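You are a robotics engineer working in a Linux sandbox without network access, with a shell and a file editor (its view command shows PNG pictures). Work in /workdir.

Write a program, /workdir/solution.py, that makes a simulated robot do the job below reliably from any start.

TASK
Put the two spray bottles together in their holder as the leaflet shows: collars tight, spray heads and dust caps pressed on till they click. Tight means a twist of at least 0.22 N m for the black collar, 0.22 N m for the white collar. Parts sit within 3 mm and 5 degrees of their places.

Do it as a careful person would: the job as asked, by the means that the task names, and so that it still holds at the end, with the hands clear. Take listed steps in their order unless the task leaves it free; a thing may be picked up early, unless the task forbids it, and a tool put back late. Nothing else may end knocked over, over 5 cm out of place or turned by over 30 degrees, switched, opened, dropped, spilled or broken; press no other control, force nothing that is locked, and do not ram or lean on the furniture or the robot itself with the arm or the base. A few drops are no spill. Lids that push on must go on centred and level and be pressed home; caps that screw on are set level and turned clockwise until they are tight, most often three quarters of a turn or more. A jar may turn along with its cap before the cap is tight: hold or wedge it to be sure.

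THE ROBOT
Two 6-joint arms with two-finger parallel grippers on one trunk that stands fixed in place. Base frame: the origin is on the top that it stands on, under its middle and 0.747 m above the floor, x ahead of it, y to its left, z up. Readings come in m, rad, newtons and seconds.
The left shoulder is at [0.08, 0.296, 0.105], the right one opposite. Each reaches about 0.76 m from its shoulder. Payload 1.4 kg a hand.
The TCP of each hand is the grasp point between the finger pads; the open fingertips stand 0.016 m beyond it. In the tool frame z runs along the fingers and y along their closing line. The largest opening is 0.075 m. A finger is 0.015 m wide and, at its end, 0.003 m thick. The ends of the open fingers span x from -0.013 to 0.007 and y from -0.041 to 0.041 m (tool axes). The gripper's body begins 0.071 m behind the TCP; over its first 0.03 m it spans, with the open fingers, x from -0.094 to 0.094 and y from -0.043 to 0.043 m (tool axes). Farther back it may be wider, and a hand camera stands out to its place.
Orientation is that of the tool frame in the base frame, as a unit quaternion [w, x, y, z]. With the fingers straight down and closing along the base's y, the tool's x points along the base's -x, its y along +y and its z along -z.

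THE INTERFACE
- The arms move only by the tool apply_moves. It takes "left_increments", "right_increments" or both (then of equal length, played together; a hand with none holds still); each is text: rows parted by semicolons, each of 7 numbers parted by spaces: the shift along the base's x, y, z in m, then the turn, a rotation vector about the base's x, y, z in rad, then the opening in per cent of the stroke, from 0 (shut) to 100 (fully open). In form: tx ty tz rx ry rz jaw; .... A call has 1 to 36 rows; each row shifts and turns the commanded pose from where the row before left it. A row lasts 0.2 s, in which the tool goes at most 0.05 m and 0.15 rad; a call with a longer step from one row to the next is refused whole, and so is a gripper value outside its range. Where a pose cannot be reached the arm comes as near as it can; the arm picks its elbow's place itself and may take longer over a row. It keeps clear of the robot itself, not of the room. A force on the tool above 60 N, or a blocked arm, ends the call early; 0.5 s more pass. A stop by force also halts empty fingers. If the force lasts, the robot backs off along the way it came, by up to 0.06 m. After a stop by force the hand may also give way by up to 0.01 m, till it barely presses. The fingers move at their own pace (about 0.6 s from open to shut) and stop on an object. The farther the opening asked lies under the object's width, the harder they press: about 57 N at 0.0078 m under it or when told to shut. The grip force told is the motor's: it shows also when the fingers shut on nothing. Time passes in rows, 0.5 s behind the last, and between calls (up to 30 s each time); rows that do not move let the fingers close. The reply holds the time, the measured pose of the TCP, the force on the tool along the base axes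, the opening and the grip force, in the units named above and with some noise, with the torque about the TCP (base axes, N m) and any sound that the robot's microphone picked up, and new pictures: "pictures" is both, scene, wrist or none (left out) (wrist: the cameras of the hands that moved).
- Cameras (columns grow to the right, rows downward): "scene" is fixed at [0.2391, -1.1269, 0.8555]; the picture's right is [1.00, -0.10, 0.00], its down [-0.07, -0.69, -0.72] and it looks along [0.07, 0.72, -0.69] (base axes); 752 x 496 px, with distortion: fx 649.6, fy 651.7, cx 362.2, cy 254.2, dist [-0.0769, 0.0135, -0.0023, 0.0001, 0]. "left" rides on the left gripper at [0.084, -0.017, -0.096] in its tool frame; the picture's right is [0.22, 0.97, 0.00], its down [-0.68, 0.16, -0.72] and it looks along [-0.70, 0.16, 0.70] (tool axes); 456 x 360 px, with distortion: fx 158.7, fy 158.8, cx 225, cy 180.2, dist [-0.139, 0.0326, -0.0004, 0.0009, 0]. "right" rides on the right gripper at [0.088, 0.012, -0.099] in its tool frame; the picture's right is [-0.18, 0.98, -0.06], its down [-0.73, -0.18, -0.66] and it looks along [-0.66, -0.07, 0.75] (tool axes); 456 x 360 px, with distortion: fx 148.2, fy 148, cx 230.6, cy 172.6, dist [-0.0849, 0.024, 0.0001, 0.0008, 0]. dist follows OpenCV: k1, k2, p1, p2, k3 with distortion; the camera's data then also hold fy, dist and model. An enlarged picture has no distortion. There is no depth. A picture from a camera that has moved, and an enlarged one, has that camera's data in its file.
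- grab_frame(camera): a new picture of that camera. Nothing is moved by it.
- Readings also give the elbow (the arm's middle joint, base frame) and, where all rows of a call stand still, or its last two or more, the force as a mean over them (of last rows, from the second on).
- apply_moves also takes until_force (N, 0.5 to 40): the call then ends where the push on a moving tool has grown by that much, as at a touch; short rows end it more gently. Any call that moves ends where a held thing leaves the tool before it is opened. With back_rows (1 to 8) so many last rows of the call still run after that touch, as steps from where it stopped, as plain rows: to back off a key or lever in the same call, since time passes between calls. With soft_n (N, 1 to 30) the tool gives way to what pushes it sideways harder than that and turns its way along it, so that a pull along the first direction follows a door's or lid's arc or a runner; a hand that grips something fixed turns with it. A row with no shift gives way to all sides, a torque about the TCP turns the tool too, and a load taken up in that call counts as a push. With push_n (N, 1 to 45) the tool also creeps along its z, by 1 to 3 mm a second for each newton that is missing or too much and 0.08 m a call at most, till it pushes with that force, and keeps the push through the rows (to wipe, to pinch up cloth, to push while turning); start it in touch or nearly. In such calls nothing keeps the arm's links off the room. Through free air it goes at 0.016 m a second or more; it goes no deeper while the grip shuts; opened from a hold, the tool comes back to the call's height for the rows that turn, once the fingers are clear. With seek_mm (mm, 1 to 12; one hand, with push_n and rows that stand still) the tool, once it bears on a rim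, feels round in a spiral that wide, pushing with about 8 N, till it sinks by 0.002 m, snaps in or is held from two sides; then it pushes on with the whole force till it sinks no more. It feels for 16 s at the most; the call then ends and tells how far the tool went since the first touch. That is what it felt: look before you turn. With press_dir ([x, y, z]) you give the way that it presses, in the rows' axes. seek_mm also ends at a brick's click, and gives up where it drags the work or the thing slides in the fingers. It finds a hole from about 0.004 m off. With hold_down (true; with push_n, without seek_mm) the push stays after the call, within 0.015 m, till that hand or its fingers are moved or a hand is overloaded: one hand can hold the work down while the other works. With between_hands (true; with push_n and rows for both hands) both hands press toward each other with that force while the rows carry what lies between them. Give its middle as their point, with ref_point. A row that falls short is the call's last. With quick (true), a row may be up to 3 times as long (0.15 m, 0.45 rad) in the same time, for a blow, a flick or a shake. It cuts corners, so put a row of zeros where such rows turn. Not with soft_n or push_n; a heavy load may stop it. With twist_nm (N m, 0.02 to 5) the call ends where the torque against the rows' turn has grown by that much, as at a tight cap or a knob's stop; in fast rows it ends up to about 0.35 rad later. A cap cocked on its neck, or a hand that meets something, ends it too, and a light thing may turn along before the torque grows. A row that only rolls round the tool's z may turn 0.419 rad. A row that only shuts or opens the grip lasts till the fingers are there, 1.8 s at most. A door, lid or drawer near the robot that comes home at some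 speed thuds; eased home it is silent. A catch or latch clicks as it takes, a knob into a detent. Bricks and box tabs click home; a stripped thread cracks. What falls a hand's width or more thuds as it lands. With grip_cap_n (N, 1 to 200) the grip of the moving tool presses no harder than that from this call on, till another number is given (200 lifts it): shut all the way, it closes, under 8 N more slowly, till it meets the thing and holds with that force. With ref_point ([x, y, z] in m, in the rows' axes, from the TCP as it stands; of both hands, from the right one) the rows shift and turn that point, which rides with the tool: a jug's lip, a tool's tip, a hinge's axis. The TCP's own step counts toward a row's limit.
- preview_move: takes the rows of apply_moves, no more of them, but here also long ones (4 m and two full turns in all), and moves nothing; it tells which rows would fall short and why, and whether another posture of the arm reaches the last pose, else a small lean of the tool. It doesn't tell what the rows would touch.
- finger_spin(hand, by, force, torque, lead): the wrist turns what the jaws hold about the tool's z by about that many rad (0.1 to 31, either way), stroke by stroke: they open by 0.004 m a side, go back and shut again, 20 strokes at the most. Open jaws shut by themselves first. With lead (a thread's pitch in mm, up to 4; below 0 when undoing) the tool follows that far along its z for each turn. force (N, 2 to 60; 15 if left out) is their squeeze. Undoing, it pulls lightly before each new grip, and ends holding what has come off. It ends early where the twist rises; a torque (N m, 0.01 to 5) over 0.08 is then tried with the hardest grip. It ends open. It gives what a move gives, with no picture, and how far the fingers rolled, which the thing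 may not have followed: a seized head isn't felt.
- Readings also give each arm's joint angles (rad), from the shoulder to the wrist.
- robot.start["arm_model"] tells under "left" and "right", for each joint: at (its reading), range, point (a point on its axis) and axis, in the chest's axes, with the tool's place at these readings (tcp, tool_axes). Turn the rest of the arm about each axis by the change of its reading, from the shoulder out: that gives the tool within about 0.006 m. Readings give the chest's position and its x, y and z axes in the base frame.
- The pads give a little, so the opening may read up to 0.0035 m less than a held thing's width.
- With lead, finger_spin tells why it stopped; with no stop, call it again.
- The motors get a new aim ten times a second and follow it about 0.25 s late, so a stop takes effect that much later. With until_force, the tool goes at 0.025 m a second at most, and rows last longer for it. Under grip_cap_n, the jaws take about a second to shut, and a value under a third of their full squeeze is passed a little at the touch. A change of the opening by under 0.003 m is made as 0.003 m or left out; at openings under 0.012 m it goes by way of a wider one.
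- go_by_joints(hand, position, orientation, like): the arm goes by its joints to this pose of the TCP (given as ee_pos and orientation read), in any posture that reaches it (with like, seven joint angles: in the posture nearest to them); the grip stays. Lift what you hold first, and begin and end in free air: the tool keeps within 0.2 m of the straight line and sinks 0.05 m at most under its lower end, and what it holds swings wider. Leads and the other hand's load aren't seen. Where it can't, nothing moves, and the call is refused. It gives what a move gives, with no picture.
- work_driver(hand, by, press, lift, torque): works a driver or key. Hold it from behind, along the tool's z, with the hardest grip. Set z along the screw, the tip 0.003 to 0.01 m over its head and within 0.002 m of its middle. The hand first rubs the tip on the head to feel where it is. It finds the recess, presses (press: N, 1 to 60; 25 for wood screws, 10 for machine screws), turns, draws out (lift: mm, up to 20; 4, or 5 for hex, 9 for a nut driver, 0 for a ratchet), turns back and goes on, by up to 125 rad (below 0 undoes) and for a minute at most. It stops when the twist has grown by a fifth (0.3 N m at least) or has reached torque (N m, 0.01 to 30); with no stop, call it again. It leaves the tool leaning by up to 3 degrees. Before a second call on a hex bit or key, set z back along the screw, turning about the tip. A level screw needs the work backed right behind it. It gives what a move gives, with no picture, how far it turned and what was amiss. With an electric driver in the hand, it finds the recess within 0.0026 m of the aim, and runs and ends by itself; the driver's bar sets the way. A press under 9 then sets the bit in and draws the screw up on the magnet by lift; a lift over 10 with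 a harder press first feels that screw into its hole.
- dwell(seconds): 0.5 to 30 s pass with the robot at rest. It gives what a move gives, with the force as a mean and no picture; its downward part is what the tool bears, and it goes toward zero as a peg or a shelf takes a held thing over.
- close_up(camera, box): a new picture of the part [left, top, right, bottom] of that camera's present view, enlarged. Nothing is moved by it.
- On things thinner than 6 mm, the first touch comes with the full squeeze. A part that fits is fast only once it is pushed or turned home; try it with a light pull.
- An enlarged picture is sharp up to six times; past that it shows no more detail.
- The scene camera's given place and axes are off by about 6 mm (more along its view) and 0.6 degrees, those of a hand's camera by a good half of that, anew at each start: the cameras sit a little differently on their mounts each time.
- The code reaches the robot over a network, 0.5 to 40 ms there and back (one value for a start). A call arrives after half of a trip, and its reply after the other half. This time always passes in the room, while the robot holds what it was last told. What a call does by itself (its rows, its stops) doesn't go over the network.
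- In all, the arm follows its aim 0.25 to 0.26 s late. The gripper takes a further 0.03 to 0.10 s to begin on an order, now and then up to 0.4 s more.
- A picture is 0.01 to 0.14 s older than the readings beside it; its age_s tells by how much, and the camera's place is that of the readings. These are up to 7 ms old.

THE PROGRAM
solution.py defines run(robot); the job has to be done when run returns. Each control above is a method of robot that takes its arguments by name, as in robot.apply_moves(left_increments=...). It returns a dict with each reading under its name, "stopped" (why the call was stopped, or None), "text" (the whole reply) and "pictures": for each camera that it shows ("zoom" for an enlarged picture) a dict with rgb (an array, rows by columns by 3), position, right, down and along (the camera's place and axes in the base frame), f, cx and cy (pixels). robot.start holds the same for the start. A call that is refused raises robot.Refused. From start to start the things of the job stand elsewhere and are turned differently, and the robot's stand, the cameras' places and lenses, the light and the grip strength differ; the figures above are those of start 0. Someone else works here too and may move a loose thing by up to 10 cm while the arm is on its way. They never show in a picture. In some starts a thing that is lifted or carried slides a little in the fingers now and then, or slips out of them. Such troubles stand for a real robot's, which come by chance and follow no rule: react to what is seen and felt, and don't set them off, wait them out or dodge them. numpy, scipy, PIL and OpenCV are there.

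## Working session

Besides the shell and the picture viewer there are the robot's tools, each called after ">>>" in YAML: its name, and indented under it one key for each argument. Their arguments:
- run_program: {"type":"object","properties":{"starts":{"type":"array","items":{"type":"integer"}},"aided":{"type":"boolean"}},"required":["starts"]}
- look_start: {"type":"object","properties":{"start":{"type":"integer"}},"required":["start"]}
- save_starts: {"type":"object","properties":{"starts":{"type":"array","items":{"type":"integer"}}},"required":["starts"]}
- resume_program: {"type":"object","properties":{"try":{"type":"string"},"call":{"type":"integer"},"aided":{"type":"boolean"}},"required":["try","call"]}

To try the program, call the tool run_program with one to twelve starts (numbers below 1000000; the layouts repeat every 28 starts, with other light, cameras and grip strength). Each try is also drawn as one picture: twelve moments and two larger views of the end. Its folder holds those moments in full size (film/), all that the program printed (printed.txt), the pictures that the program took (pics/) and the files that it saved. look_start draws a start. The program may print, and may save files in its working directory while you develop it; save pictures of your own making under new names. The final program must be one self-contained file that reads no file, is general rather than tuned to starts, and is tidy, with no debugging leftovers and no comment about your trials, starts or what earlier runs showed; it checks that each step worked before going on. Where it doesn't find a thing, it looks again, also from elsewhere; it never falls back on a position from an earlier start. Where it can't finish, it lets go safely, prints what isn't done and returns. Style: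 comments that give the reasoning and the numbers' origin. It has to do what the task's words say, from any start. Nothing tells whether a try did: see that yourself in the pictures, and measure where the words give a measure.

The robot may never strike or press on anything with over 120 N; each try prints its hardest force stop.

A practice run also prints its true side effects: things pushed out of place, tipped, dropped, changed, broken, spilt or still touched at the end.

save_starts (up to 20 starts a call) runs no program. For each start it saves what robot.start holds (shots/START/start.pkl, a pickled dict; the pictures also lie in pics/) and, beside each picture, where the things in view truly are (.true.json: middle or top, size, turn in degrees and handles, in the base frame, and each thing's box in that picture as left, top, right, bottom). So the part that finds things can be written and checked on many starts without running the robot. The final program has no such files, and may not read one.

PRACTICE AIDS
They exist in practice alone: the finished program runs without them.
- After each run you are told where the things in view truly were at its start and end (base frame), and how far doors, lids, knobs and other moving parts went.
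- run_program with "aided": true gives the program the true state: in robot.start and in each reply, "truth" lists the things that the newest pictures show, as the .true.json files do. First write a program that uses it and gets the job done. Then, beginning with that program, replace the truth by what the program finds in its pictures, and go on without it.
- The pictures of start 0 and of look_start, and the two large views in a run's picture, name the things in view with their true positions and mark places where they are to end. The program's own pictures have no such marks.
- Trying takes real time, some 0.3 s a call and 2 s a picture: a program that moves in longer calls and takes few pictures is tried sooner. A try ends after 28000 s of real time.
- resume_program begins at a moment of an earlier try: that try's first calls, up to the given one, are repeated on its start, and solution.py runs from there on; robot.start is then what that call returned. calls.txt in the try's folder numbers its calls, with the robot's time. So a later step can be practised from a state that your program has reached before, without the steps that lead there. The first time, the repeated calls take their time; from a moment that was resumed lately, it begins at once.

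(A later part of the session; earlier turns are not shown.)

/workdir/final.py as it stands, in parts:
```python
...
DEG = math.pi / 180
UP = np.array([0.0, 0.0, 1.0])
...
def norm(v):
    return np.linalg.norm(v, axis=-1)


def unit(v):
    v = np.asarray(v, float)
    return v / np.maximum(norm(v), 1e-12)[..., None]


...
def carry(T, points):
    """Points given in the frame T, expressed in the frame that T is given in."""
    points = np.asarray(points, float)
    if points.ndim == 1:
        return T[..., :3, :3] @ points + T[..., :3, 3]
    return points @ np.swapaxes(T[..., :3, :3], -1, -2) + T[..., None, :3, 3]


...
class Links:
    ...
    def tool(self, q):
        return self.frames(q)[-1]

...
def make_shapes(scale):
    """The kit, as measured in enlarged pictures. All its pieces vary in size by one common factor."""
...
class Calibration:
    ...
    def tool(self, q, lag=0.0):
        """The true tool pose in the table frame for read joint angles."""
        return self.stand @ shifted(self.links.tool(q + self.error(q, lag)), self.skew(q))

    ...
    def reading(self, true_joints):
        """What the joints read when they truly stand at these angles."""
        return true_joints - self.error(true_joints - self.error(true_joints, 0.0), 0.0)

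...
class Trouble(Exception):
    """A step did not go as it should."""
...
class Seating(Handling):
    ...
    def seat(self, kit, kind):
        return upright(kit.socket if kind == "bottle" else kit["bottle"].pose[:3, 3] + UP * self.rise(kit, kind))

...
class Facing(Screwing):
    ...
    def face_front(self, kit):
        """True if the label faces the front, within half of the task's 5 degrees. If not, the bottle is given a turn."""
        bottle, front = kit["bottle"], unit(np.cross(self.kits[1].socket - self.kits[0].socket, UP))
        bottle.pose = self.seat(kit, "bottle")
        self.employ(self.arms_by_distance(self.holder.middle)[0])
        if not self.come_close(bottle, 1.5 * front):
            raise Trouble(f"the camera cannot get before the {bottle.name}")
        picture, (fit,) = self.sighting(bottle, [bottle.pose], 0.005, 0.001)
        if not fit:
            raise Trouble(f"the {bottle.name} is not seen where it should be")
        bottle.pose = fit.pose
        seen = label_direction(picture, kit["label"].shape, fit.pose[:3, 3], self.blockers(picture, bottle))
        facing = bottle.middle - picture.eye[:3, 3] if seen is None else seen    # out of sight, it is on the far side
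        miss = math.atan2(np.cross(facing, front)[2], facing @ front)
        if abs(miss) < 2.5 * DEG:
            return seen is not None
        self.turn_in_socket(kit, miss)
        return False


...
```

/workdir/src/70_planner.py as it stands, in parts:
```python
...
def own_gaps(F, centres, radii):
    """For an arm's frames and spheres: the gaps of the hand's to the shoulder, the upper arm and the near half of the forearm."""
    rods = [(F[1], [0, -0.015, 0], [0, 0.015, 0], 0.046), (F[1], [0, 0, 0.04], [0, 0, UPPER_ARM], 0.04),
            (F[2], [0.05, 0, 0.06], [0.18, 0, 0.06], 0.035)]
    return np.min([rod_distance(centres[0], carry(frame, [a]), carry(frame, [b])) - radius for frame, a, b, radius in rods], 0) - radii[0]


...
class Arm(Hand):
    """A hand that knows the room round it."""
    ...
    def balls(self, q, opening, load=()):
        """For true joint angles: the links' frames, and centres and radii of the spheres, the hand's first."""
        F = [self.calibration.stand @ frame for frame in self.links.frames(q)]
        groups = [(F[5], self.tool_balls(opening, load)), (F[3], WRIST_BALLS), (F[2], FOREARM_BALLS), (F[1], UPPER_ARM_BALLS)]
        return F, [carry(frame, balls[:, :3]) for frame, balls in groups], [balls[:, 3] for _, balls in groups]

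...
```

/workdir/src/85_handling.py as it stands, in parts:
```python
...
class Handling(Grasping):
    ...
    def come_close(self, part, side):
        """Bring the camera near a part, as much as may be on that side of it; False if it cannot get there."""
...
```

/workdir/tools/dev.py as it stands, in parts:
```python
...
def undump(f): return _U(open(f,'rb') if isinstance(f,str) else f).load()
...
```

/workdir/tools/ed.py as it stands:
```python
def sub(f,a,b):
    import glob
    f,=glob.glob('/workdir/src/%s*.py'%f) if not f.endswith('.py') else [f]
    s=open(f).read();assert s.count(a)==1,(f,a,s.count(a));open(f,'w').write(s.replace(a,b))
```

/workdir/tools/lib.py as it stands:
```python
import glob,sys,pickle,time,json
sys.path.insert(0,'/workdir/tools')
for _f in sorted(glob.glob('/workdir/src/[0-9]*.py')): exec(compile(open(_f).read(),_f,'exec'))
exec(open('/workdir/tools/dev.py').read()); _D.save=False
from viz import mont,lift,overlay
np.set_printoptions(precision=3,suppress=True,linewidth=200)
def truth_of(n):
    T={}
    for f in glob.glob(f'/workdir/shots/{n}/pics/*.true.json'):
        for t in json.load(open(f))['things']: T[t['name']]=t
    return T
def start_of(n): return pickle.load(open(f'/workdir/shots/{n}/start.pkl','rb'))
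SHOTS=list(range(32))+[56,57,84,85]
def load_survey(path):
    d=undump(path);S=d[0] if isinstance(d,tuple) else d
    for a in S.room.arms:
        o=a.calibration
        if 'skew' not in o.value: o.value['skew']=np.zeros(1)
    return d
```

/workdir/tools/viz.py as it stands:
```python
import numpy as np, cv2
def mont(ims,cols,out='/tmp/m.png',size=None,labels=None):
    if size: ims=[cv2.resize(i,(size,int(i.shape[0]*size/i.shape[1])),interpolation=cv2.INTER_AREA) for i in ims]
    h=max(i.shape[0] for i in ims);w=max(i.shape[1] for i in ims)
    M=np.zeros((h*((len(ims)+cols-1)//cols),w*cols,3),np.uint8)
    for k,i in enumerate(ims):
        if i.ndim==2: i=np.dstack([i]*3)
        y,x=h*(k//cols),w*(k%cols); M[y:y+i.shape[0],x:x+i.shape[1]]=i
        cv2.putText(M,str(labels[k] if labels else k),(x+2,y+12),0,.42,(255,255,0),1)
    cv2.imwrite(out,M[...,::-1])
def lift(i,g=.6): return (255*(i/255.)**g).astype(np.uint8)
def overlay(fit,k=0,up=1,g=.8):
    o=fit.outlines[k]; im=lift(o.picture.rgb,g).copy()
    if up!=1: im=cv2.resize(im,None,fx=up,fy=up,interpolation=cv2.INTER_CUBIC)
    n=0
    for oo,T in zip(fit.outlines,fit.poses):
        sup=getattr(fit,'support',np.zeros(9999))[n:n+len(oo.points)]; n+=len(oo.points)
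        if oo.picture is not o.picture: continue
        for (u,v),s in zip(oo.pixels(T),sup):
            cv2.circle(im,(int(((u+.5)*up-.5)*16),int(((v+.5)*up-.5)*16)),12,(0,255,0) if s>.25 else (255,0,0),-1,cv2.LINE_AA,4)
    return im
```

```bash
cd /workdir && ls runs/048_start416 | head -60; grep -n "def trace_label" -A14 tools/dev.py; grep -n "def trace_step" -A14 tools/dev.py; grep -n "label\|TROUBLE" runs/048_start416/printed.txt | cut -c1-200 | head -40
```

```text
blob0089.pkl
blob0090.pkl
blob0091.pkl
blob0092.pkl
blob0093.pkl
blob0094.pkl
blob0095.pkl
blob0096.pkl
blob0097.pkl
blob0102.pkl
blob0103.pkl
blob0104.pkl
blob0105.pkl
blob0106.pkl
blob0107.pkl
blob0108.pkl
blob0109.pkl
blob0110.pkl
blob0111.pkl
blob0112.pkl
blob0113.pkl
blob0114.pkl
blob0115.pkl
blob0116.pkl
blob0117.pkl
blob0118.pkl
blob0119.pkl
blob0120.pkl
blob0123.pkl
blob0124.pkl
blob0125.pkl
blob0126.pkl
blob0127.pkl
blob0128.pkl
blob0129.pkl
blob0130.pkl
blob0131.pkl
blob0132.pkl
blob0133.pkl
blob0134.pkl
blob0135.pkl
blob0136.pkl
blob0139.pkl
blob0140.pkl
blob0141.pkl
blob0923.pkl
blob0924.pkl
blob0925.pkl
blob0926.pkl
calls.txt
ck_bottle0_141.pkl
ck_bottle0_549.pkl
ck_bottle1_177.pkl
ck_bottle1_760.pkl
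ck_cap0_907.pkl
ck_cap0_917.pkl
ck_cap1_1101.pkl
ck_collar0_385.pkl
ck_collar1_574.pkl
ck_collar1_619.pkl
96:def trace_label(job,picture,bottle,seen,miss,front):
97-    t=truth(bottle.name);v=picture.eye[:3,3]-bottle.middle;f=math.atan2(front[1],front[0])/DEG
98-    print('#%d'%_D.calls,'LABEL',bottle.name,seen is not None,'miss %.1f'%(miss/DEG),'true',t and '%.1f'%((f+90-t['yaw']+180)%360-180),'view off %.0f elev %.0f'%((math.atan2(v[1],v[0])/DEG-f+180)%360-180,math.asin(unit(v)[2])/DEG),tru(bottle.name))
99-    if _D.save: dump((picture,bottle.pose,job.blockers(picture,bottle),job.scale,t),'label%04d.pkl'%_D.calls)
66:def trace_step(job,kit,kind):
67-    job.holder_pictures=[];job.tries[kit[kind]]-=1;checkpoint(job,'%s%d_%d'%(kind,job.kits.index(kit),_D.calls));job.tries[kit[kind]]+=1
68-def restore(robot):
69-    import base64,io,zlib
70-    job=undump(io.BytesIO(zlib.decompress(base64.b64decode(_CK)))); job.robot=job.worker.robot=job.helper.robot=robot; _D.calls=_CALL
71-    return job
72-def guarded(f):
73-    def run(robot):
74-        import traceback
75-        try: f(Spy(robot))
76-        except _Cap: print('CAPPED')
77-        except Exception: print('CRASH',traceback.format_exc())
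78-        import resource;print('real %.0f cpu %.0f MB %d'%(time.time()-_D.t0,time.process_time(),resource.getrusage(0).ru_maxrss/1e3));print(' '*2600)
79-    return run
80-_D.blobs=[];_D.cap=1800
363:#610 TROUBLE TRUE [0.132, -0.246, 0.099] z[0.089, 0.11] yaw -117 tilt 0 
556:#913 TROUBLE TRUE [0.189, -0.484, 0.004] z[-0.011, 0.02] yaw -30 tilt 90 
742:CHECKPOINT label0_1216 1216 real 1817
749:CHECKPOINT label0_1233 1233 real 1840
756:CHECKPOINT label0_1249 1249 real 1858
759:CHECKPOINT label1_1251 1251 real 1859
761:blue label: the blue bottle is not seen where it should be
762:#1253 TROUBLE None 
766:CHECKPOINT label1_1258 1258 real 1867
773:CHECKPOINT label1_1330 1330 real 1965
775:blue label: the blue bottle is not seen where it should be
776:#1332 TROUBLE None 
779:CHECKPOINT label1_1335 1335 real 1969
781:blue label: the blue bottle is not seen where it should be
782:#1337 TROUBLE None 
785:CHECKPOINT label1_1340 1340 real 1972
792:CHECKPOINT label1_1358 1358 real 1990
794:blue label: the blue bottle is not seen where it should be
795:#1360 TROUBLE None 
799:CHECKPOINT label1_1365 1365 real 1996
```

```bash
cd /workdir && sed -n 742,830p runs/048_start416/printed.txt | cut -c1-170; cat > exp/pastself2.py <<'EOF'
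exec(open('/workdir/tools/lib.py').read())
import io,contextlib
def sweep(s,way,speed): s.q=s.calibration.reading(np.array(way[-1]))
Arm.sweep=sweep
orig=Arm.sees_past_itself
for f in sorted(glob.glob('/workdir/runs/048_start416/ck_label1_*')):
  o=[]
  for use in (0,1):
    Arm.sees_past_itself=orig if use else (lambda s,q,t,e: np.ones(len(q),bool))
    S=undump(f);S.shapes=make_shapes(S.scale);arm=S.worker
    front=unit(np.cross(S.kits[1].socket-S.kits[0].socket,UP));fb=math.atan2(front[1],front[0])/DEG
    kit=S.kits[1];b=kit['bottle'];b.pose=S.seat(kit,'bottle');target=carry(b.pose,UP*0.048)
    with contextlib.redirect_stdout(io.StringIO()):
        ok=S.come_close(b,1.5*front)
    eye=arm.tool@arm.calibration.mount;v=eye[:3,3]-b.middle
    lines=target+(eye[:3,3]-target)*np.linspace(0.2,0.9,8)[:,None]
    g=own_gaps(arm.balls(arm.joints,arm.opening)[0],[lines],[0]).min()
    o.append('v%.0f/%.0f d%.0f gap %.0f'%((math.atan2(v[1],v[0])/DEG-fb+180)%360-180,math.asin(unit(v)[2])/DEG,norm(v)*1e3,g*1e3))
  print(f.split('/')[-1],*o,sep='   ')
EOF
timeout 500 python exp/pastself2.py
```

```text
CHECKPOINT label0_1216 1216 real 1817
#1218 see amber bottle [f237 s0.49 sh0.82] [-0.42 -0.76  0.25  2.51] [ 136.22 -178.78    8.44]
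#1218 LABEL amber bottle False miss 177.9 true -153.6 view off 2 elev 37 TRUE [0.14, -0.179, 0.046] z[-0.001, 0.092] yaw 56 tilt 0
#1218 turning 177.890 steps 18 cost 0.407 0.044
#1220 see amber bottle [f238 s0.47 sh0.84] [-0.38  0.37  0.47  0.47] [ 135.83 -178.41    8.9 ]
#1223 see amber bottle [f239 s0.48 sh0.83] [ 0.19 -0.05 -0.06  2.17] [ 136.02 -178.47    8.84]
#1229 held amber bottle [f240 s0.52 sh0.63] [-0.12 -0.39 -0.12 -5.28 -0.71 -0.46] w 27.300
CHECKPOINT label0_1233 1233 real 1840
#1235 see amber bottle [f241 s0.38 sh0.82] [-0.54 -1.05  0.61  1.91] [ 136.1  -179.07    8.79]
#1235 LABEL amber bottle True miss 28.3 true 28.4 view off 11 elev 28 TRUE [0.14, -0.18, 0.046] z[-0.001, 0.092] yaw -126 tilt 0
#1235 turning 28.336 steps 3 cost 0.190 0.000
#1237 see amber bottle [f242 s0.56 sh0.83] [-0.12  0.46 -0.07  1.15] [ 135.98 -178.61    8.72]
#1240 see amber bottle [f243 s0.56 sh0.83] [0.55 0.49 0.   0.12] [ 136.52 -178.12    8.73]
#1245 held amber bottle [f244 s0.49 sh0.61] [-0.04 -0.54  0.25 -5.43  4.86 -0.  ] w 27.400
CHECKPOINT label0_1249 1249 real 1858
#1251 see amber bottle [f245 s0.40 sh0.82] [-0.17  0.2   0.64  1.07] [ 136.47 -177.82    8.82]
#1251 LABEL amber bottle True miss 0.8 true 0.4 view off -22 elev 49 TRUE [0.141, -0.178, 0.046] z[-0.001, 0.092] yaw -98 tilt 0
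CHECKPOINT label1_1251 1251 real 1859
#1253 see blue bottle [f246 s0.11 sh0.63] [4.56 0.66 0.01 0.07] [ 132.38 -243.68    8.19]
blue label: the blue bottle is not seen where it should be
#1253 TROUBLE None 
#1255 see amber bottle [f247 s0.44 sh0.81] [-0.32  1.29  0.15  2.92] [ 136.31 -176.73    8.33]
#1256 see blue bottle [f248 s0.22 sh0.74] [0.43 0.86 0.67 0.  ] [ 128.24 -243.48    8.85]
#1258 see blue bottle [f249 s0.47 sh0.53] [0.48 1.04 1.24 0.28] [ 128.3  -243.3     9.43]
CHECKPOINT label1_1258 1258 real 1867
#1260 see blue bottle [f250 s0.46 sh0.68] [ 0.75  0.28  1.12 -0.59] [ 128.56 -244.06    9.3 ]
#1260 LABEL blue bottle False miss -144.9 true -139.6 view off -35 elev 38 TRUE [0.133, -0.245, 0.046] z[-0.001, 0.092] yaw 42 tilt 0
#1260 turning -144.851 steps 1 cost 1.829 0.000
#1262 see blue bottle [f251 s0.51 sh0.74] [-0.19  0.24 -0.33  0.44] [ 128.37 -243.82    8.97]
#1265 see blue bottle [f252 s0.46 sh0.82] [ 0.64  0.    0.25 -1.26] [ 129.01 -243.81    9.23]
#1270 held blue bottle [f253 s0.47 sh0.63] [ 0.   -0.46 -0.02 -8.68  2.03  0.  ] w 27.800
CHECKPOINT label1_1330 1330 real 1965
#1332 see blue bottle [f254 s0.17 sh0.53] [-1.48  0.44  0.09  0.05] [ 126.34 -243.9     8.28]
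blue label: the blue bottle is not seen where it should be
#1332 TROUBLE None 
#1334 see amber bottle [f255 s0.41 sh0.55] [ 0.62  1.4  -0.43  0.59] [ 137.25 -176.62    7.76]
#1335 see blue bottle [f256 s0.31 sh0.71] [ 0.71  0.98  1.19 -0.93] [ 128.53 -243.36    9.37]
CHECKPOINT label1_1335 1335 real 1969
#1337 see blue bottle [f257 s0.28 sh0.50] [0.5  0.67 1.15 0.  ] [ 128.31 -243.67    9.33]
blue label: the blue bottle is not seen where it should be
#1337 TROUBLE None 
#1339 see amber bottle [f258 s0.49 sh0.82] [0.41 0.37 0.38 3.12] [ 137.05 -177.65    8.57]
#1340 see blue bottle [f259 s0.41 sh0.60] [ 1.02  0.47  1.11 -1.15] [ 128.84 -243.88    9.3 ]
CHECKPOINT label1_1340 1340 real 1972
#1342 see blue bottle [f260 s0.38 sh0.82] [ 1.    1.06  0.74 -1.45] [ 128.81 -243.28    8.93]
#1342 LABEL blue bottle True miss -9.3 true -9.6 view off 0 elev 38 TRUE [0.134, -0.244, 0.046] z[-0.001, 0.092] yaw -88 tilt 0
#1342 turning -9.286 steps 1 cost 0.343 0.000
#1344 see blue bottle [f261 s0.46 sh0.82] [0.   0.21 0.02 0.22] [ 128.82 -243.06    8.95]
#1348 see blue bottle [f262 s0.49 sh0.83] [ 0.56 -0.41  0.2  -0.98] [ 129.38 -243.48    9.15]
#1354 held blue bottle [f263 s0.46 sh0.63] [ 0.07 -0.35  0.11 -7.    5.83 -0.04] w 27.800
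CHECKPOINT label1_1358 1358 real 1990
#1360 see blue bottle [f264 s0.20 sh0.82] [ 0.35  0.85  0.62 -0.92] [ 128.17 -243.49    8.81]
blue label: the blue bottle is not seen where it should be
#1360 TROUBLE None 
#1362 see amber bottle [f265 s0.42 sh0.81] [0.29 1.24 0.47 1.56] [ 136.93 -176.78    8.65]
#1363 see blue bottle [f266 s0.28 sh0.82] [ 0.25  0.98  1.13 -1.55] [ 128.07 -243.36    9.31]
#1365 see blue bottle [f267 s0.48 sh0.83] [0.96 0.94 0.98 1.22] [ 128.78 -243.4     9.17]
CHECKPOINT label1_1365 1365 real 1996
#1367 see blue bottle [f268 s0.48 sh0.70] [ 0.92  1.05  0.86 -0.06] [ 128.74 -243.29    9.04]
#1367 LABEL blue bottle True miss -1.8 true -1.6 view off -29 elev 41 TRUE [0.133, -0.245, 0.046] z[-0.001, 0.092] yaw -96 tilt 0
#1368 see amber bottle [f269 s0.37 sh0.82] [0.62 0.28 0.72 1.84] [ 137.26 -177.74    8.9 ]
#1369 see blue bottle [f270 s0.46 sh0.70] [ 0.61  0.96  1.63 -0.25] [ 128.43 -243.38    9.81]
Both spray bottles are together.
real 2001 cpu 263 MB 358
                                                                                                                                                                          
ck_label1_1251.pkl   v12/26 d184 gap -16   v-20/50 d205 gap 16
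ck_label1_1258.pkl   v-36/38 d198 gap 27   v-36/38 d198 gap 27
ck_label1_1330.pkl   v16/31 d203 gap -20   v-2/79 d174 gap 12
ck_label1_1335.pkl   v23/48 d190 gap -22   v-36/27 d221 gap 33
ck_label1_1340.pkl   v-0/38 d204 gap -1   v-28/26 d220 gap 27
ck_label1_1358.pkl   v6/36 d179 gap -11   v-23/41 d184 gap 19
ck_label1_1365.pkl   v-30/41 d181 gap 23   v-30/41 d181 gap 23
```

```bash
cd /workdir && grep -h "LABEL" runs/048_*/printed.txt | sed -E 's/ TRUE.*//' | awk '{print $NF, $5, $7, $9, $12}' | sort -n | tr '\n' ';'
```

```text
27 True 8.9 7.1 -13;28 True -2.2 -0.7 8;28 True 28.3 28.4 11;28 True 67.6 66.3 24;29 True 0.2 -0.6 -21;32 False -171.8 -161.6 -8;32 False 176.3 -165.7 4;32 True 17.0 18.3 2;33 True 0.6 -0.6 -16;33 True 1.0 1.3 26;33 True 11.0 9.4 -15;36 True -1.4 -2.4 -39;37 False 159.4 -155.9 21;37 False 177.9 -153.6 2;38 False -144.9 -139.6 -35;38 False -172.9 -102.6 -7;38 False -178.5 107.3 -1;38 True -0.5 -1.4 23;38 True -41.2 -41.3 17;38 True -9.3 -9.6 0;39 True -53.2 -53.0 2;39 True 11.3 9.3 -7;40 True -0.9 0.1 3;40 True 105.1 103.0 -18;40 True 70.4 67.6 -3;41 True -0.4 -0.9 34;41 True -1.8 -1.6 -29;41 True -75.3 -74.7 23;45 True -0.1 -1.0 -14;45 True 44.9 44.1 19;47 True 0.2 -0.7 -19;47 True 0.7 -1.0 -15;48 False -168.0 150.7 -12;49 True -2.3 -1.3 36;49 True -2.3 -1.7 10;49 True 0.8 0.4 -22;50 False 147.7 70.4 32;51 True -17.4 -18.4 -28;51 True -77.3 -76.6 14;54 True -1.7 -1.3 15;55 False 140.3 119.6 40;62 False -159.8 -91.4 -20;63 True -31.1 -31.3 -21;
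```

```bash
cd /workdir && python - <<'EOF'
exec(open('/workdir/tools/ed.py').read())
sub('89', '''        facing = bottle.middle - picture.eye[:3, 3] if seen is None else seen    # out of sight, it is on the far side
''', '''        facing = unit(bottle.middle - picture.eye[:3, 3]) if seen is None else seen    # out of sight, it is on the far side
        if facing[2] < -math.sin(65 * DEG):    # from there the wall is squeezed to under half its height
            raise Trouble(f"the view of the {bottle.name} is too steep to show its label")
''')
EOF
cp -r src src_049 && python tools/final.py install && python -c "import ast;ast.parse(open('solution.py').read())" && grep -c "" solution.py && grep -n "trace\|pickle\|open(" solution.py | head; cp solution.py final_049.py
```

```text
unused ['_', 'run']
undefined []
unused in edges {'eye'}
2826 lines, longest 164
2826
```

>>> run_program:
  starts: [614348,341033,248407,411388,810506,148386,539468,571068]
  aided: false

```text
start 614348: the program ran to its end; ended at 1347 s after 1099 calls; force stops 0; side effects: none; picture: runs/049_start614348/film.png
truly, at the start (base frame, m): amber glass bottle middle [0.189, -0.432, 0.038], turned 28.0 degrees; black spray pump middle [0.431, -0.431, 0.053], turned 37.0 degrees; blue glass bottle middle [0.21, -0.073, 0.038], turned -161.0 degrees; white spray pump middle [0.474, -0.47, 0.053], turned -174.0 degrees; black collar middle [0.457, -0.245, 0.003], turned 51.0 degrees; black spray head middle [0.339, -0.211, 0.0], turned 37.0 degrees; grey dust cap middle [0.4, -0.533, 0.006], turned 1.0 degrees; white collar middle [0.132, -0.253, 0.003], turned -91.0 degrees; white spray head middle [0.56, -0.51, 0.0], turned 13.0 degrees; clear dust cap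 middle [0.628, -0.652, 0.006], turned 5.0 degrees; pump rack middle [0.452, -0.451, 0.037], turned -43.0 degrees
truly, at the end (base frame, m): amber glass bottle middle [0.309, -0.321, 0.046], turned -40.0 degrees; blue glass bottle middle [0.357, -0.363, 0.046], turned -39.0 degrees; white spray pump middle [0.356, -0.363, 0.063], turned -131.0 degrees; black collar middle [0.309, -0.321, 0.092], turned -3.0 degrees; grey dust cap middle [0.309, -0.321, 0.113], turned 173.0 degrees; white collar middle [0.357, -0.363, 0.092], turned -80.0 degrees; white spray head middle [0.356, -0.363, 0.117], turned 166.0 degrees; clear dust cap middle [0.357, -0.363, 0.113], turned -59.0 degrees; pump rack middle [0.452, -0.45, 0.037], turned -43.0 degrees; leaflet middle [0.568, -0.132, 0.119], turned -57.0 degrees
black collar: the black collar is not where it was
black collar: turned with 0.34 N m
white collar: the blue bottle is not seen where it should be
white collar: turned with 0.45 N m
Both spray bottles are together.

start 341033: the program ran to its end; ended at 1396 s after 1100 calls; force stops 0; side effects: none; picture: runs/049_start341033/film.png
truly, at the start (base frame, m): amber glass bottle middle [0.384, -0.179, 0.046], turned -18.0 degrees; black spray pump middle [0.583, -0.36, 0.061], turned 35.0 degrees; blue glass bottle middle [0.213, -0.203, 0.046], turned 156.0 degrees; white spray pump middle [0.525, -0.349, 0.061], turned 119.0 degrees; black collar middle [0.562, -0.263, 0.01], turned -44.0 degrees; black spray head middle [0.222, -0.373, 0.007], turned -104.0 degrees; grey dust cap middle [0.487, -0.474, 0.012], turned 41.0 degrees; white collar middle [0.459, -0.363, 0.01], turned -70.0 degrees; white spray head middle [0.328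, -0.389, 0.007], turned -59.0 degrees; clear dust cap middle [0.417, -0.477, 0.012], turned 138.0 degrees; leaflet middle [0.528, 0.0, 0.13], turned -31.0 degrees
truly, at the end (base frame, m): amber glass bottle middle [0.346, -0.288, 0.054], turned -32.0 degrees; blue glass bottle middle [0.403, -0.322, 0.054], turned -34.0 degrees; white spray pump middle [0.402, -0.321, 0.071], turned -178.0 degrees; black collar middle [0.346, -0.288, 0.1], turned -42.0 degrees; grey dust cap middle [0.346, -0.288, 0.122], turned 169.0 degrees; white collar middle [0.403, -0.322, 0.1], turned 142.0 degrees; white spray head middle [0.402, -0.321, 0.126], turned 150.0 degrees; clear dust cap middle [0.403, -0.322, 0.122], turned 65.0 degrees; pump rack middle [0.554, -0.354, 0.045], turned -11.0 degrees; leaflet middle [0.528, 0.0, 0.13], turned -31.0 degrees
black collar: the left hand has no room to turn the amber bottle
black collar: turned with 0.38 N m
white collar: turned with 0.35 N m
blue label: the blue bottle is not seen where it should be
Both spray bottles are together.

start 248407: the program ran to its end; ended at 1477 s after 1097 calls; force stops 0; side effects: none; picture: runs/049_start248407/film.png
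truly, at the start (base frame, m): amber glass bottle middle [0.313, -0.251, 0.041], turned 149.0 degrees; black spray pump middle [0.405, -0.395, 0.056], turned 62.0 degrees; blue glass bottle middle [0.071, -0.143, 0.041], turned -124.0 degrees; white spray pump middle [0.458, -0.418, 0.056], turned -49.0 degrees; black collar middle [0.397, -0.217, 0.006], turned -106.0 degrees; black spray head middle [0.254, -0.464, 0.003], turned 118.0 degrees; grey dust cap middle [0.157, -0.415, 0.009], turned 100.0 degrees; white collar middle [0.337, -0.629, 0.006], turned 11.0 degrees; white spray head middle [0.288, -0.098, 0.003], turned 56.0 degrees; clear dust cap middle [0.158, -0.308, 0.009], turned -2.0 degrees; pump rack middle [0.431, -0.407, 0.04], turned -24.0 degrees; leaflet middle [0.489, -0.122, 0.132], turned -58.0 degrees
truly, at the end (base frame, m): amber glass bottle middle [0.218, -0.25, 0.049], turned -60.0 degrees; blue glass bottle middle [0.251, -0.307, 0.049], turned -155.0 degrees; white spray pump middle [0.251, -0.307, 0.066], turned 82.0 degrees; black collar middle [0.218, -0.25, 0.095], turned 48.0 degrees; grey dust cap middle [0.218, -0.25, 0.116], turned 179.0 degrees; white collar middle [0.251, -0.307, 0.095], turned 62.0 degrees; white spray head middle [0.251, -0.307, 0.12], turned 129.0 degrees; clear dust cap middle [0.123, -0.279, 0.008], turned -123.0 degrees; pump rack middle [0.431, -0.406, 0.04], turned -24.0 degrees; leaflet middle [0.489, -0.122, 0.132], turned -58.0 degrees
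black collar: turned with 0.34 N m
white collar: turned with 0.37 N m
white head: the arm was stopped on its way (stopped in row 5 (right hand): the held thing left the tool; the commanded pose is now the measured one)
grey cap: the arm was stopped on its way (stopped in row 6 (left hand): the held thing left the tool; the commanded pose is now the measured one)
clear cap: the clear cap is not where it was
clear cap: the fingers cannot get at the clear cap
clear cap: the fingers cannot get at the clear cap
clear cap: the fingers cannot get at the clear cap
clear cap: the arm was stopped on its way (a row fell short)
clear cap: the arm was stopped (a row fell short)
clear cap: the fingers cannot get at the clear cap
clear cap: the fingers cannot get at the clear cap
clear cap: the fingers cannot get at the clear cap
clear cap: the fingers cannot get at the clear cap
Not done: clear cap, blue label

start 411388: the program ran to its end; ended at 1271 s after 1004 calls; force stops 0; side effects: none; picture: runs/049_start411388/film.png
truly, at the start (base frame, m): amber glass bottle middle [0.186, -0.177, 0.042], turned -148.0 degrees; black spray pump middle [0.415, -0.318, 0.056], turned -70.0 degrees; blue glass bottle middle [0.238, -0.129, 0.042], turned -168.0 degrees; white spray pump middle [0.471, -0.327, 0.056], turned 55.0 degrees; grey dust cap middle [0.439, -0.516, 0.01], turned 179.0 degrees; white collar middle [0.394, -0.232, 0.008], turned 118.0 degrees; white spray head middle [0.489, -0.464, 0.005], turned 149.0 degrees; clear dust cap middle [0.39, -0.503, 0.01], turned -94.0 degrees; pump rack middle [0.443, -0.323, 0.041], turned -10.0 degrees; leaflet middle [0.393, 0.044, 0.126], turned -24.0 degrees
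truly, at the end (base frame, m): amber glass bottle middle [0.239, -0.242, 0.049], turned -36.0 degrees; blue glass bottle middle [0.29, -0.279, 0.049], turned -35.0 degrees; white spray pump middle [0.29, -0.279, 0.066], turned 100.0 degrees; black collar middle [0.239, -0.242, 0.094], turned -106.0 degrees; grey dust cap middle [0.239, -0.242, 0.114], turned 28.0 degrees; white collar middle [0.29, -0.279, 0.094], turned 18.0 degrees; white spray head middle [0.29, -0.279, 0.118], turned 86.0 degrees; clear dust cap middle [0.29, -0.279, 0.114], turned 83.0 degrees; leaflet middle [0.393, 0.044, 0.126], turned -24.0 degrees; pump rack middle [0.443, -0.322, 0.041], turned -10.0 degrees
black collar: turned with 0.40 N m
white collar: turned with 0.37 N m
Both spray bottles are together.

start 810506: the program ran to its end; ended at 1207 s after 989 calls; force stops 0; side effects: none; picture: runs/049_start810506/film.png
truly, at the start (base frame, m): amber glass bottle middle [0.137, -0.232, 0.043], turned 162.0 degrees; black spray pump middle [0.49, -0.256, 0.058], turned -22.0 degrees; blue glass bottle middle [0.209, -0.031, 0.043], turned 155.0 degrees; white spray pump middle [0.527, -0.3, 0.058], turned -100.0 degrees; black collar middle [0.412, -0.453, 0.008], turned -113.0 degrees; black spray head middle [0.541, -0.518, 0.005], turned -82.0 degrees; grey dust cap middle [0.407, -0.273, 0.01], turned -130.0 degrees; white collar middle [0.379, -0.523, 0.008], turned 126.0 degrees; white spray head middle [0.462, -0.569, 0.005], turned 92.0 degrees; clear dust cap middle [0.348, -0.234, 0.01], turned 147.0 degrees; leaflet middle [0.507, -0.046, 0.139], turned -26.0 degrees
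truly, at the end (base frame, m): amber glass bottle middle [0.266, -0.273, 0.051], turned -33.0 degrees; black spray pump middle [0.267, -0.273, 0.067], turned -153.0 degrees; blue glass bottle middle [0.32, -0.307, 0.051], turned -33.0 degrees; white spray pump middle [0.321, -0.306, 0.067], turned -120.0 degrees; black collar middle [0.266, -0.273, 0.096], turned -8.0 degrees; grey dust cap middle [0.266, -0.273, 0.117], turned -47.0 degrees; white collar middle [0.32, -0.307, 0.096], turned -59.0 degrees; white spray head middle [0.321, -0.306, 0.121], turned -95.0 degrees; clear dust cap middle [0.32, -0.307, 0.117], turned 4.0 degrees; pump rack middle [0.509, -0.278, 0.042], turned -49.0 degrees; leaflet middle [0.507, -0.046, 0.139], turned -26.0 degrees
black collar: turned with 0.50 N m
white collar: turned with 0.49 N m
Both spray bottles are together.

start 148386: the program ran to its end; ended at 1255 s after 1056 calls; force stops 0; side effects: none; picture: runs/049_start148386/film.png
truly, at the start (base frame, m): amber glass bottle middle [0.252, -0.258, 0.044], turned 10.0 degrees; black spray pump middle [0.68, -0.301, 0.059], turned 151.0 degrees; blue glass bottle middle [0.353, -0.318, 0.044], turned -103.0 degrees; white spray pump middle [0.624, -0.282, 0.059], turned -8.0 degrees; black collar middle [0.565, -0.174, 0.008], turned -147.0 degrees; black spray head middle [0.677, -0.14, 0.005], turned -71.0 degrees; grey dust cap middle [0.457, -0.159, 0.01], turned -60.0 degrees; white spray head middle [0.618, -0.365, 0.005], turned 92.0 degrees; clear dust cap middle [0.444, -0.367, 0.01], turned 38.0 degrees; leaflet middle [0.411, 0.119, 0.134], turned -10.0 degrees; pump rack middle [0.652, -0.292, 0.043], turned -19.0 degrees
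truly, at the end (base frame, m): amber glass bottle middle [0.383, -0.215, 0.052], turned -14.0 degrees; blue glass bottle middle [0.448, -0.232, 0.052], turned -16.0 degrees; white spray pump middle [0.447, -0.232, 0.069], turned -14.0 degrees; black collar middle [0.383, -0.215, 0.098], turned -44.0 degrees; grey dust cap middle [0.383, -0.215, 0.12], turned 18.0 degrees; white collar middle [0.448, -0.232, 0.098], turned -44.0 degrees; white spray head middle [0.447, -0.232, 0.124], turned -49.0 degrees; clear dust cap middle [0.448, -0.232, 0.12], turned 62.0 degrees; pump rack middle [0.651, -0.292, 0.043], turned -19.0 degrees; leaflet middle [0.411, 0.119, 0.134], turned -10.0 degrees
black collar: turned with 0.36 N m
white collar: turned with 0.34 N m
grey cap: the fingers have not got the grey cap
Both spray bottles are together.

start 539468: the program ran to its end; ended at 1359 s after 1101 calls; force stops 0; side effects: none; picture: runs/049_start539468/film.png
truly, at the start (base frame, m): amber glass bottle middle [0.361, -0.181, 0.034], turned -134.0 degrees; black spray pump middle [0.511, -0.486, 0.048], turned 176.0 degrees; blue glass bottle middle [0.242, -0.411, 0.034], turned 42.0 degrees; white spray pump middle [0.464, -0.456, 0.048], turned -93.0 degrees; black collar middle [0.283, -0.479, 0.0], turned 145.0 degrees; black spray head middle [0.148, -0.287, -0.003], turned -145.0 degrees; grey dust cap middle [0.342, -0.558, 0.003], turned -38.0 degrees; white collar middle [0.582, -0.459, 0.0], turned -128.0 degrees; white spray head middle [0.477, -0.394, -0.003], turned 68.0 degrees; clear dust cap middle [0.224, -0.475, 0.003], turned -155.0 degrees; pump rack middle [0.487, -0.471, 0.033], turned -33.0 degrees
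truly, at the end (base frame, m): amber glass bottle middle [0.306, -0.308, 0.041], turned -39.0 degrees; blue glass bottle middle [0.354, -0.346, 0.041], turned -41.0 degrees; white spray pump middle [0.354, -0.345, 0.058], turned -66.0 degrees; black collar middle [0.306, -0.308, 0.085], turned -79.0 degrees; grey dust cap middle [0.306, -0.308, 0.106], turned -103.0 degrees; white collar middle [0.354, -0.346, 0.085], turned 15.0 degrees; white spray head middle [0.354, -0.345, 0.109], turned 8.0 degrees; clear dust cap middle [0.354, -0.346, 0.106], turned 146.0 degrees; pump rack middle [0.487, -0.471, 0.033], turned -33.0 degrees; leaflet middle [0.602, -0.154, 0.121], turned -53.0 degrees
amber bottle: the arm was stopped (stopped in row 6 (right hand): the held thing left the tool; the commanded pose is now the measured one)
black collar: turned with 0.36 N m
white collar: turned with 0.42 N m
black head: the arm was stopped on its way (stopped in row 19 (right hand): the held thing left the tool; the commanded pose is now the measured one)
clear cap: the arm was stopped on its way (stopped in row 8 (right hand): the held thing left the tool; the commanded pose is now the measured one)
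Both spray bottles are together.

start 571068: the program ran to its end; ended at 1206 s after 1018 calls; force stops 0; side effects: none; picture: runs/049_start571068/film.png
truly, at the start (base frame, m): amber glass bottle middle [0.29, -0.251, 0.036], turned 67.0 degrees; black spray pump middle [0.544, -0.414, 0.051], turned 13.0 degrees; blue glass bottle middle [0.431, -0.306, 0.036], turned 78.0 degrees; white spray pump middle [0.499, -0.378, 0.051], turned 38.0 degrees; black collar middle [0.238, -0.326, 0.001], turned 161.0 degrees; black spray head middle [0.255, -0.428, -0.002], turned -52.0 degrees; grey dust cap middle [0.479, -0.213, 0.003], turned -29.0 degrees; white collar middle [0.434, -0.438, 0.001], turned 13.0 degrees; white spray head middle [0.382, -0.544, -0.002], turned 159.0 degrees; clear dust cap middle [0.399, -0.492, 0.003], turned -132.0 degrees; pump rack middle [0.521, -0.396, 0.035], turned -39.0 degrees; leaflet middle [0.495, -0.061, 0.123], turned -31.0 degrees
truly, at the end (base frame, m): amber glass bottle middle [0.328, -0.339, 0.044], turned -37.0 degrees; black spray pump middle [0.328, -0.338, 0.061], turned -41.0 degrees; blue glass bottle middle [0.381, -0.38, 0.044], turned -36.0 degrees; white spray pump middle [0.381, -0.379, 0.061], turned -22.0 degrees; black collar middle [0.328, -0.339, 0.089], turned 58.0 degrees; grey dust cap middle [0.328, -0.339, 0.111], turned -16.0 degrees; white collar middle [0.381, -0.38, 0.089], turned -113.0 degrees; white spray head middle [0.381, -0.379, 0.115], turned 8.0 degrees; clear dust cap middle [0.381, -0.38, 0.111], turned 13.0 degrees; pump rack middle [0.522, -0.396, 0.035], turned -39.0 degrees
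black collar: turned with 0.35 N m
white collar: turned with 0.35 N m
Both spray bottles are together.
```

View /workdir/runs/049_start248407/film.png

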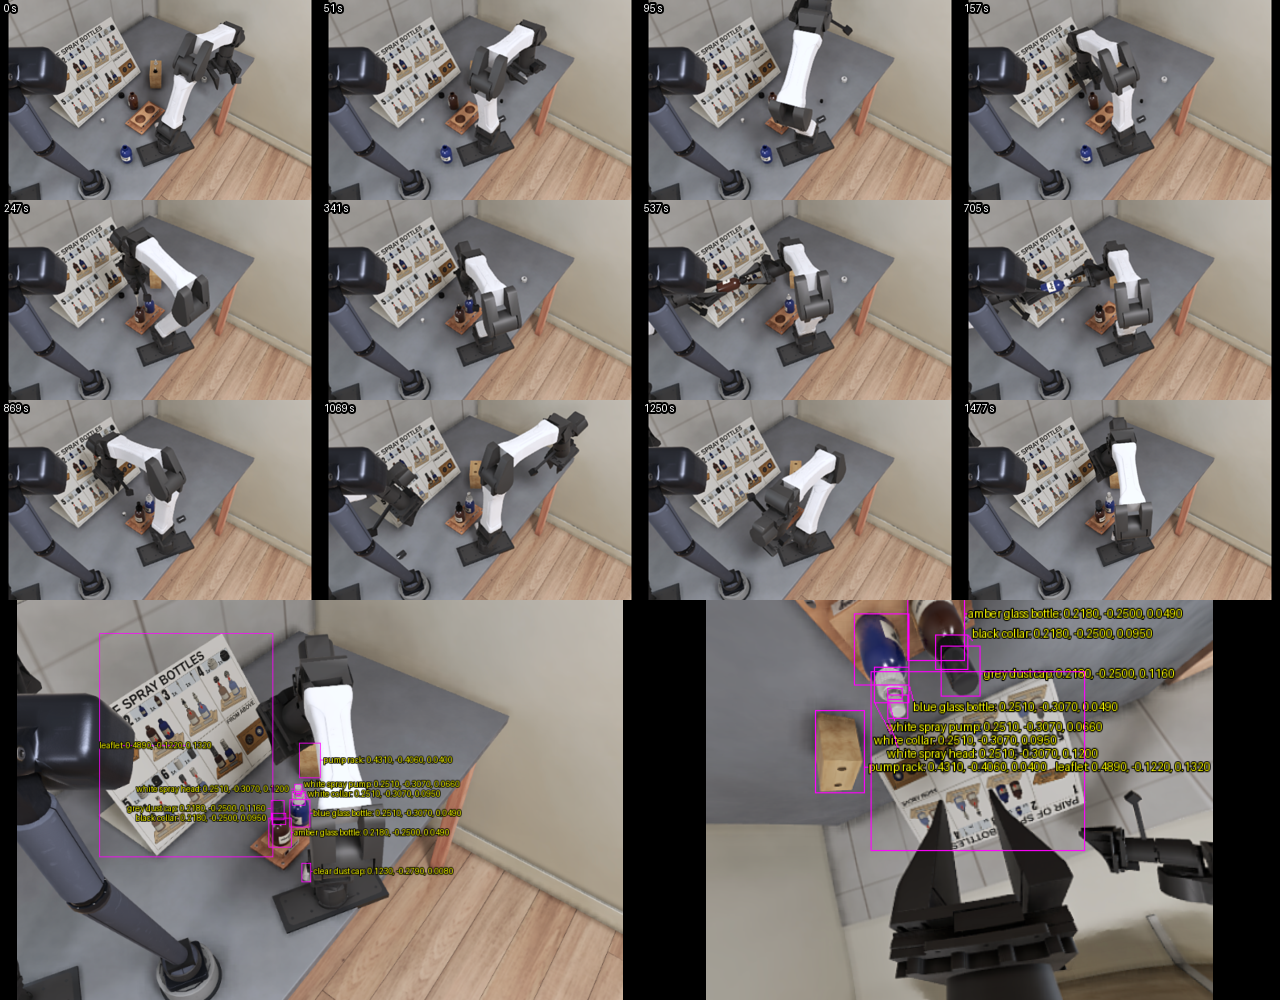

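```bash
cd /workdir && ls runs/049_start248407 runs/049_start248407/film && ls runs/049_start248407/pics | tail -40 | tr '\n' ' ' && cat src/84_grasping.py
```

```text
runs/049_start248407:
calls.txt
film
film.png
pics
printed.txt
solution.py

runs/049_start248407/film:
00_0s.png
01_51s.png
02_95s.png
03_157s.png
04_247s.png
05_341s.png
06_537s.png
07_705s.png
08_869s.png
09_1069s.png
10_1250s.png
11_1477s.png
889_zoom.json 889_zoom.png 896_zoom.json 896_zoom.png 906_zoom.json 906_zoom.png 907_zoom.json 907_zoom.png 911_right.json 911_right.png 912_zoom.json 912_zoom.png 913_zoom.json 913_zoom.png 914_zoom.json 914_zoom.png 916_zoom.json 916_zoom.png 918_zoom.json 918_zoom.png 921_zoom.json 921_zoom.png 925_zoom.json 925_zoom.png 930_zoom.json 930_zoom.png 933_zoom.json 933_zoom.png 934_zoom.json 934_zoom.png 935_zoom.json 935_zoom.png 961_zoom.json 961_zoom.png 963_zoom.json 963_zoom.png 980_zoom.json 980_zoom.png 986_zoom.json 986_zoom.png # ---------------------------------------------------------------------------------------------
# Choosing grasps. The parts are round, so the tool may stand at any bearing about their axis, but
# its tilt to that axis stays as it was picked. Where no one grasp suits both a part's resting
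# place and its seat, the part is set down in between, and the other arm may take it on from there.
# ---------------------------------------------------------------------------------------------

# height: where on its axis a part is held. floor: how low on it the fingertips may come. width: its
# thickness there. squeeze: N. lift: how far above its seat it is clear of what it goes into or over.
Hold = namedtuple("Hold", "height floor width squeeze lift")
HOLDS = {"bottle": Hold(0.048, 0.030, 0.0436, 35, 0.026), "pump": Hold(0.0098, 0.0028, 0.0118, 20, 0.089),
         "collar": Hold(0.0072, 0.0, 0.0276, 25, 0.032), "head": Hold(0.0083, 0.0, 0.0144, 20, 0.013),
         "cap": Hold(0.019, 0.005, 0.0249, 20, 0.033)}
Grasp = namedtuple("Grasp", "tool width cost")    # tool: its pose in the part's frame
Pick = namedtuple("Pick", "arm grasp turned opening goal")
FINGERTIP = 0.016    # beyond the TCP
PADS = upright([0, 0, 0.009])    # where they touch a part, in the tool frame
BEARINGS = np.arange(0, 360, 10) * DEG
SPINS = upright([0, 0, 0], BEARINGS)
HOP_COST = 1.0       # for each pick
FAR_ARM_COST = 3.0   # for the arm that stands farther from the holder
TURN_COSTS = (8, 5, 2, 0.7, 0.4, 0.2, 0)    # by the steps of bearing through which a collar can be screwed on at first


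def grasps_of(part, scale):
    """All grasps of a part, as one Grasp of arrays. Deep ones from straight above, across the axis, cost least."""
    hold, shape, found = HOLDS[part.kind], part.shape, []
    for past, cost in ((0.008, 0), (0.0055, 0.15), (0.0035, 0.6)):    # how far the fingertips reach past the axis
        for tilt in np.arange(-175, 181, 5) * DEG:
            R, height = about(1, -tilt) @ FINGERS_DOWN, hold.height + 0.0022 * math.cos(tilt)
            if height - past * math.cos(tilt) - 0.0065 * abs(math.sin(tilt)) > hold.floor:    # the tips are 13 mm wide
                found.append((pose(R, UP * height - R[:, 2] * (FINGERTIP - past)), hold.width, cost + 0.5 * abs(tilt)))
        if is_small(part):
            for R in about(0, [math.pi / 2, -math.pi / 2]) @ FINGERS_DOWN:    # end to end, only to shift it
                found.append((pose(R, shape.middle - R[:, 2] * (FINGERTIP - past)), shape.top / scale, cost + 1.5))
    return Grasp(*(np.array(column) for column in zip(*found)))


def lies(place):
    return bool(abs(place[2, 2]) < 0.7)


def drawn_back(arm, T, distance):
    """Tool poses moved away from the work, half along the fingers and half upward.

    The tool also tips outward as need be: far out the arm has no length to spare, and near its foot the wrist no bend.
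    """
    outward = (T[..., :3, 3] - arm.links.foot) * [1, 1, 0]
    away, cramped = shifted(T, distance * unit(UP - T[..., :3, 2])), norm(outward) > 0.3
    for _ in range(6):
        tip = np.cross(unit(outward), UP) * 1.5 * distance * cramped[..., None]
        away = pose(rot(tip) @ away[..., :3, :3], away[..., :3, 3])
        cramped = arm.slack(arm.calibration.joints(away)) < 0.05
    return away


class Grasping(Search):
    held = None     # the part in the worker's hand
    grip = None     # its pose in the tool frame
    width = None    # its thickness between the pads
    staging = None  # whether it is only to be set down elsewhere
    landing = None  # the tool's pose when that part met its seat, for as long as it may have caught there

    def standoff(self, part):
        """From how far the fingers come at a part, so that they start clear of it."""
        height = (inverse(self.grip) @ PADS)[2, 3] if part is self.held else HOLDS[part.kind].height
        return part.shape.top - height + 0.022

    def awkwardness(self, arm, part, tools, opening, lift, care, standoff=None):
        """A cost for each tool pose and the way to and from it; infinite where the arm cannot do that.

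        lift: how far the tool must be able to go straight up. care: 1 for the full margins.
        """
        # The fingers come from above, and a part on the table leaves no room for one finger much below the other.
        cost = np.where((np.abs(tools[:, 2, 1]) < 0.55) & (tools[:, 2, 2] < 0.05), 8 * tools[:, 2, 1] ** 2, np.inf)
        ignore = [part] + [self.worker] * (arm is not self.worker)    # the worker would make room first
        stations = [lambda T: T, lambda T: drawn_back(arm, T, standoff or self.standoff(part)), lambda T: shifted(T, UP * lift)]
        for station in stations[:3 if lift else 2]:
            left = np.flatnonzero(np.isfinite(cost))
            if not len(left):
                break
            q = arm.calibration.joints(station(tools[left]))
            slack = arm.slack(q)
            cost[left] += np.where(slack > 0.04 * care, np.maximum(0.25 - slack, 0), np.inf)
            left, q = left[slack > 0.04 * care], q[slack > 0.04 * care]
            gaps = arm.ball_gaps(q, opening, ignore=ignore)
            gaps[:, FINGERTIPS] += 0.0025    # they have to come close to what the part rests on
            strain = 0.04 * np.abs(q[:, 5]) + 0.15 * (q[:, 4] - math.pi / 2) ** 2 + 12 * norm(np.maximum(0.015 - gaps, 0))
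            strain += 0.4 * np.exp(-(cdist(q, arm.mishaps) / 0.5) ** 2).sum(1)    # so that the next try is another one
            cost[left] += np.where(gaps.min(-1) > 0.004 * care, strain, np.inf)
        left = np.flatnonzero(np.isfinite(cost))
        for share in (0.4, 0.55, 0.7):    # of the camera's line of sight, which should be clear as well
            cost[left] += 25 * np.maximum(0.015 - self.room.gaps(carry(tools[left], share * arm.calibration.mount[:3, 3]), [arm, *ignore]), 0)
        return cost

    def options(self, arm, part, grasps, place, play=0.011, lift=0.0, fasten=False, care=1.0, spins=SPINS):
        """For each grasp of a part at that place: the least cost, and the place as turned about its axis for it.

        play: by how much the jaws are wider than the part. fasten: whether it is to be screwed or pushed on there.
        """
        turned = place @ spins
        tools, cost = turned @ grasps.tool[:, None], np.zeros((len(grasps.tool), len(spins)))
        for width in np.unique(grasps.width):
            rows = grasps.width == width
            cost[rows] = self.awkwardness(arm, part, tools[rows].reshape(-1, 4, 4), width + play, lift, care).reshape(-1, len(spins))
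        if fasten and part.kind == "head" and np.isfinite(cost).any():
            cost[np.isfinite(cost)] += arm.weakness(tools[np.isfinite(cost)], PADS[:3, 3]) / 15
        if fasten and part.kind == "collar":
            ahead = [np.roll(cost, step, 1) for step in range(len(TURN_COSTS))]
            cost = np.min([np.mean(ahead[:steps + 1], 0) + extra for steps, extra in enumerate(TURN_COSTS)], 0)
        return cost.min(1), turned[cost.argmin(1)]

    def ways_to_pick(self, arm, part, grasps):
        """For each grasp: its cost, the part's pose once the jaws have shut, and their play before."""
        centre, lift = carry(part.pose, UP * HOLDS[part.kind].height), HOLDS[part.kind].lift * self.sunk(part)
        # Where room is short the jaws open less, or meet a small lying part askew: it swivels as they close.
        skews = np.array([0, 0] + [-10, 10, -20, 20] * (lies(part.pose) and is_small(part))) * DEG
        plays = np.append(0.012, 0.006 + 0.02 * np.abs(skews[1:]))
        places = upright(centre, skews) @ shifted(part.pose, -centre)
        costs, turned = (np.array(c) for c in zip(*[self.options(arm, part, grasps, place, play, lift)
                                                    for place, play in zip(places, plays)]))
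        costs[1:] += 0.5 + 4 * np.abs(skews[1:, None])
        best = costs.argmin(0)
        return costs.min(0), turned[best, np.arange(len(best))], plays[best]

    def sunk(self, part):
        """Whether a part stands in or over something, so that it has to come off straight up."""
        return not lies(part.pose) and part.pose[2, 2] > 0 and part.pose[2, 3] > 0.005

    def free_places(self, part, count, lean):
        """Poses in which the part could be let go, leaning by up to that much, from which it drops onto a face."""
        # Between things that stand on the table there is table.
        corners = np.array(self.on_table + [self.holder.middle] + [arm.links.foot for arm in self.room.arms] * 2) * [1, 1, 0]
        spots = self.random.dirichlet(np.full(len(corners), 0.15), 600) @ corners
        gaps = self.room.gaps(spots + UP * 0.005, [part, *self.room.arms])
        spots = spots[np.argsort(-np.minimum(gaps, 0.07), kind="stable")[:count]]
        faces = ALL_FACES[part.kind][:2] + ["side"]
        return [self.random.choice(resting_poses(part.shape, spot, faces[n % len(faces)], self.random.uniform(-0.7, 1) * lean))
                for n, spot in enumerate(spots)]

    def plan(self, part, seat, fasten=True):
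        """The next pick on a part's way to its seat. Its goal is a place to set it down, or None for the seat.

        Returns None if the fingers cannot get round the part where it is.
        """
        grasps, arms, places = grasps_of(part, self.scale), self.arms_by_distance(self.holder.middle), []
        picks = [self.ways_to_pick(arm, part, grasps) for arm in arms]
        if not np.isfinite([pick[0] for pick in picks]).any():
            return None
        # By place (where it is, its seat, then free places), arm and grasp.
        costs = [[pick[0] for pick in picks],
                 np.array([self.options(arm, part, grasps, seat, lift=HOLDS[part.kind].lift, fasten=fasten)[0] for arm in arms])]
        if part.kind == "head":    # only from 5 degrees back to 25 forward does the camera aim it well
            tilts = np.arctan2(grasps.tool[:, 0, 2], -grasps.tool[:, 2, 2])
            costs[1] += np.clip(np.abs(tilts / DEG - 10) - 15, 0, 25) / 5
        extra = HOP_COST + grasps.cost + [[0], [FAR_ARM_COST]]
        for more, lean, good_enough in ((0, 0, 4), (18, 0, 7), (24, 0, np.inf), (48, 0.4, np.inf)):
            for place in self.free_places(part, more, lean):    # as a last resort it is let go askew and 8 mm up
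                places.append(shifted(place, UP * 0.02 * lean))
                costs.append([self.options(arm, part, grasps, places[-1], care=1.2, spins=SPINS[::3])[0] for arm in arms])
            table = np.array(costs)
            hops = np.array([(row + table + extra).min((1, 2)) for row in table])
            onward = np.where(np.arange(len(hops)) == 1, 0, np.inf)
            for _ in range(3):
                onward = np.minimum(onward, (hops + onward).min(1))
            goal = (hops[0] + onward).argmin()
            if (hops[0] + onward)[goal] < good_enough:
                who, how = np.unravel_index((table[0] + table[goal] + extra).argmin(), extra.shape)
                grasp = Grasp(*(column[how] for column in grasps))
                trace("plan " + part.name, arms[who].side, "goal", goal, "tilt %.0f" % (math.atan2(grasp.tool[0, 2], -grasp.tool[2, 2]) / DEG), "w", grasp.width,
                      "costs", np.array([table[0, who, how], table[goal, who, how], grasp.cost, onward[goal]]), "play", picks[who][2][how])
                return Pick(arms[who], grasp, inverse(part.pose) @ picks[who][1][how], grasp.width + picks[who][2][how],
                            None if goal == 1 else places[goal - 2])
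        raise Trouble(f"no grasp takes the {part.name} to its place")
```

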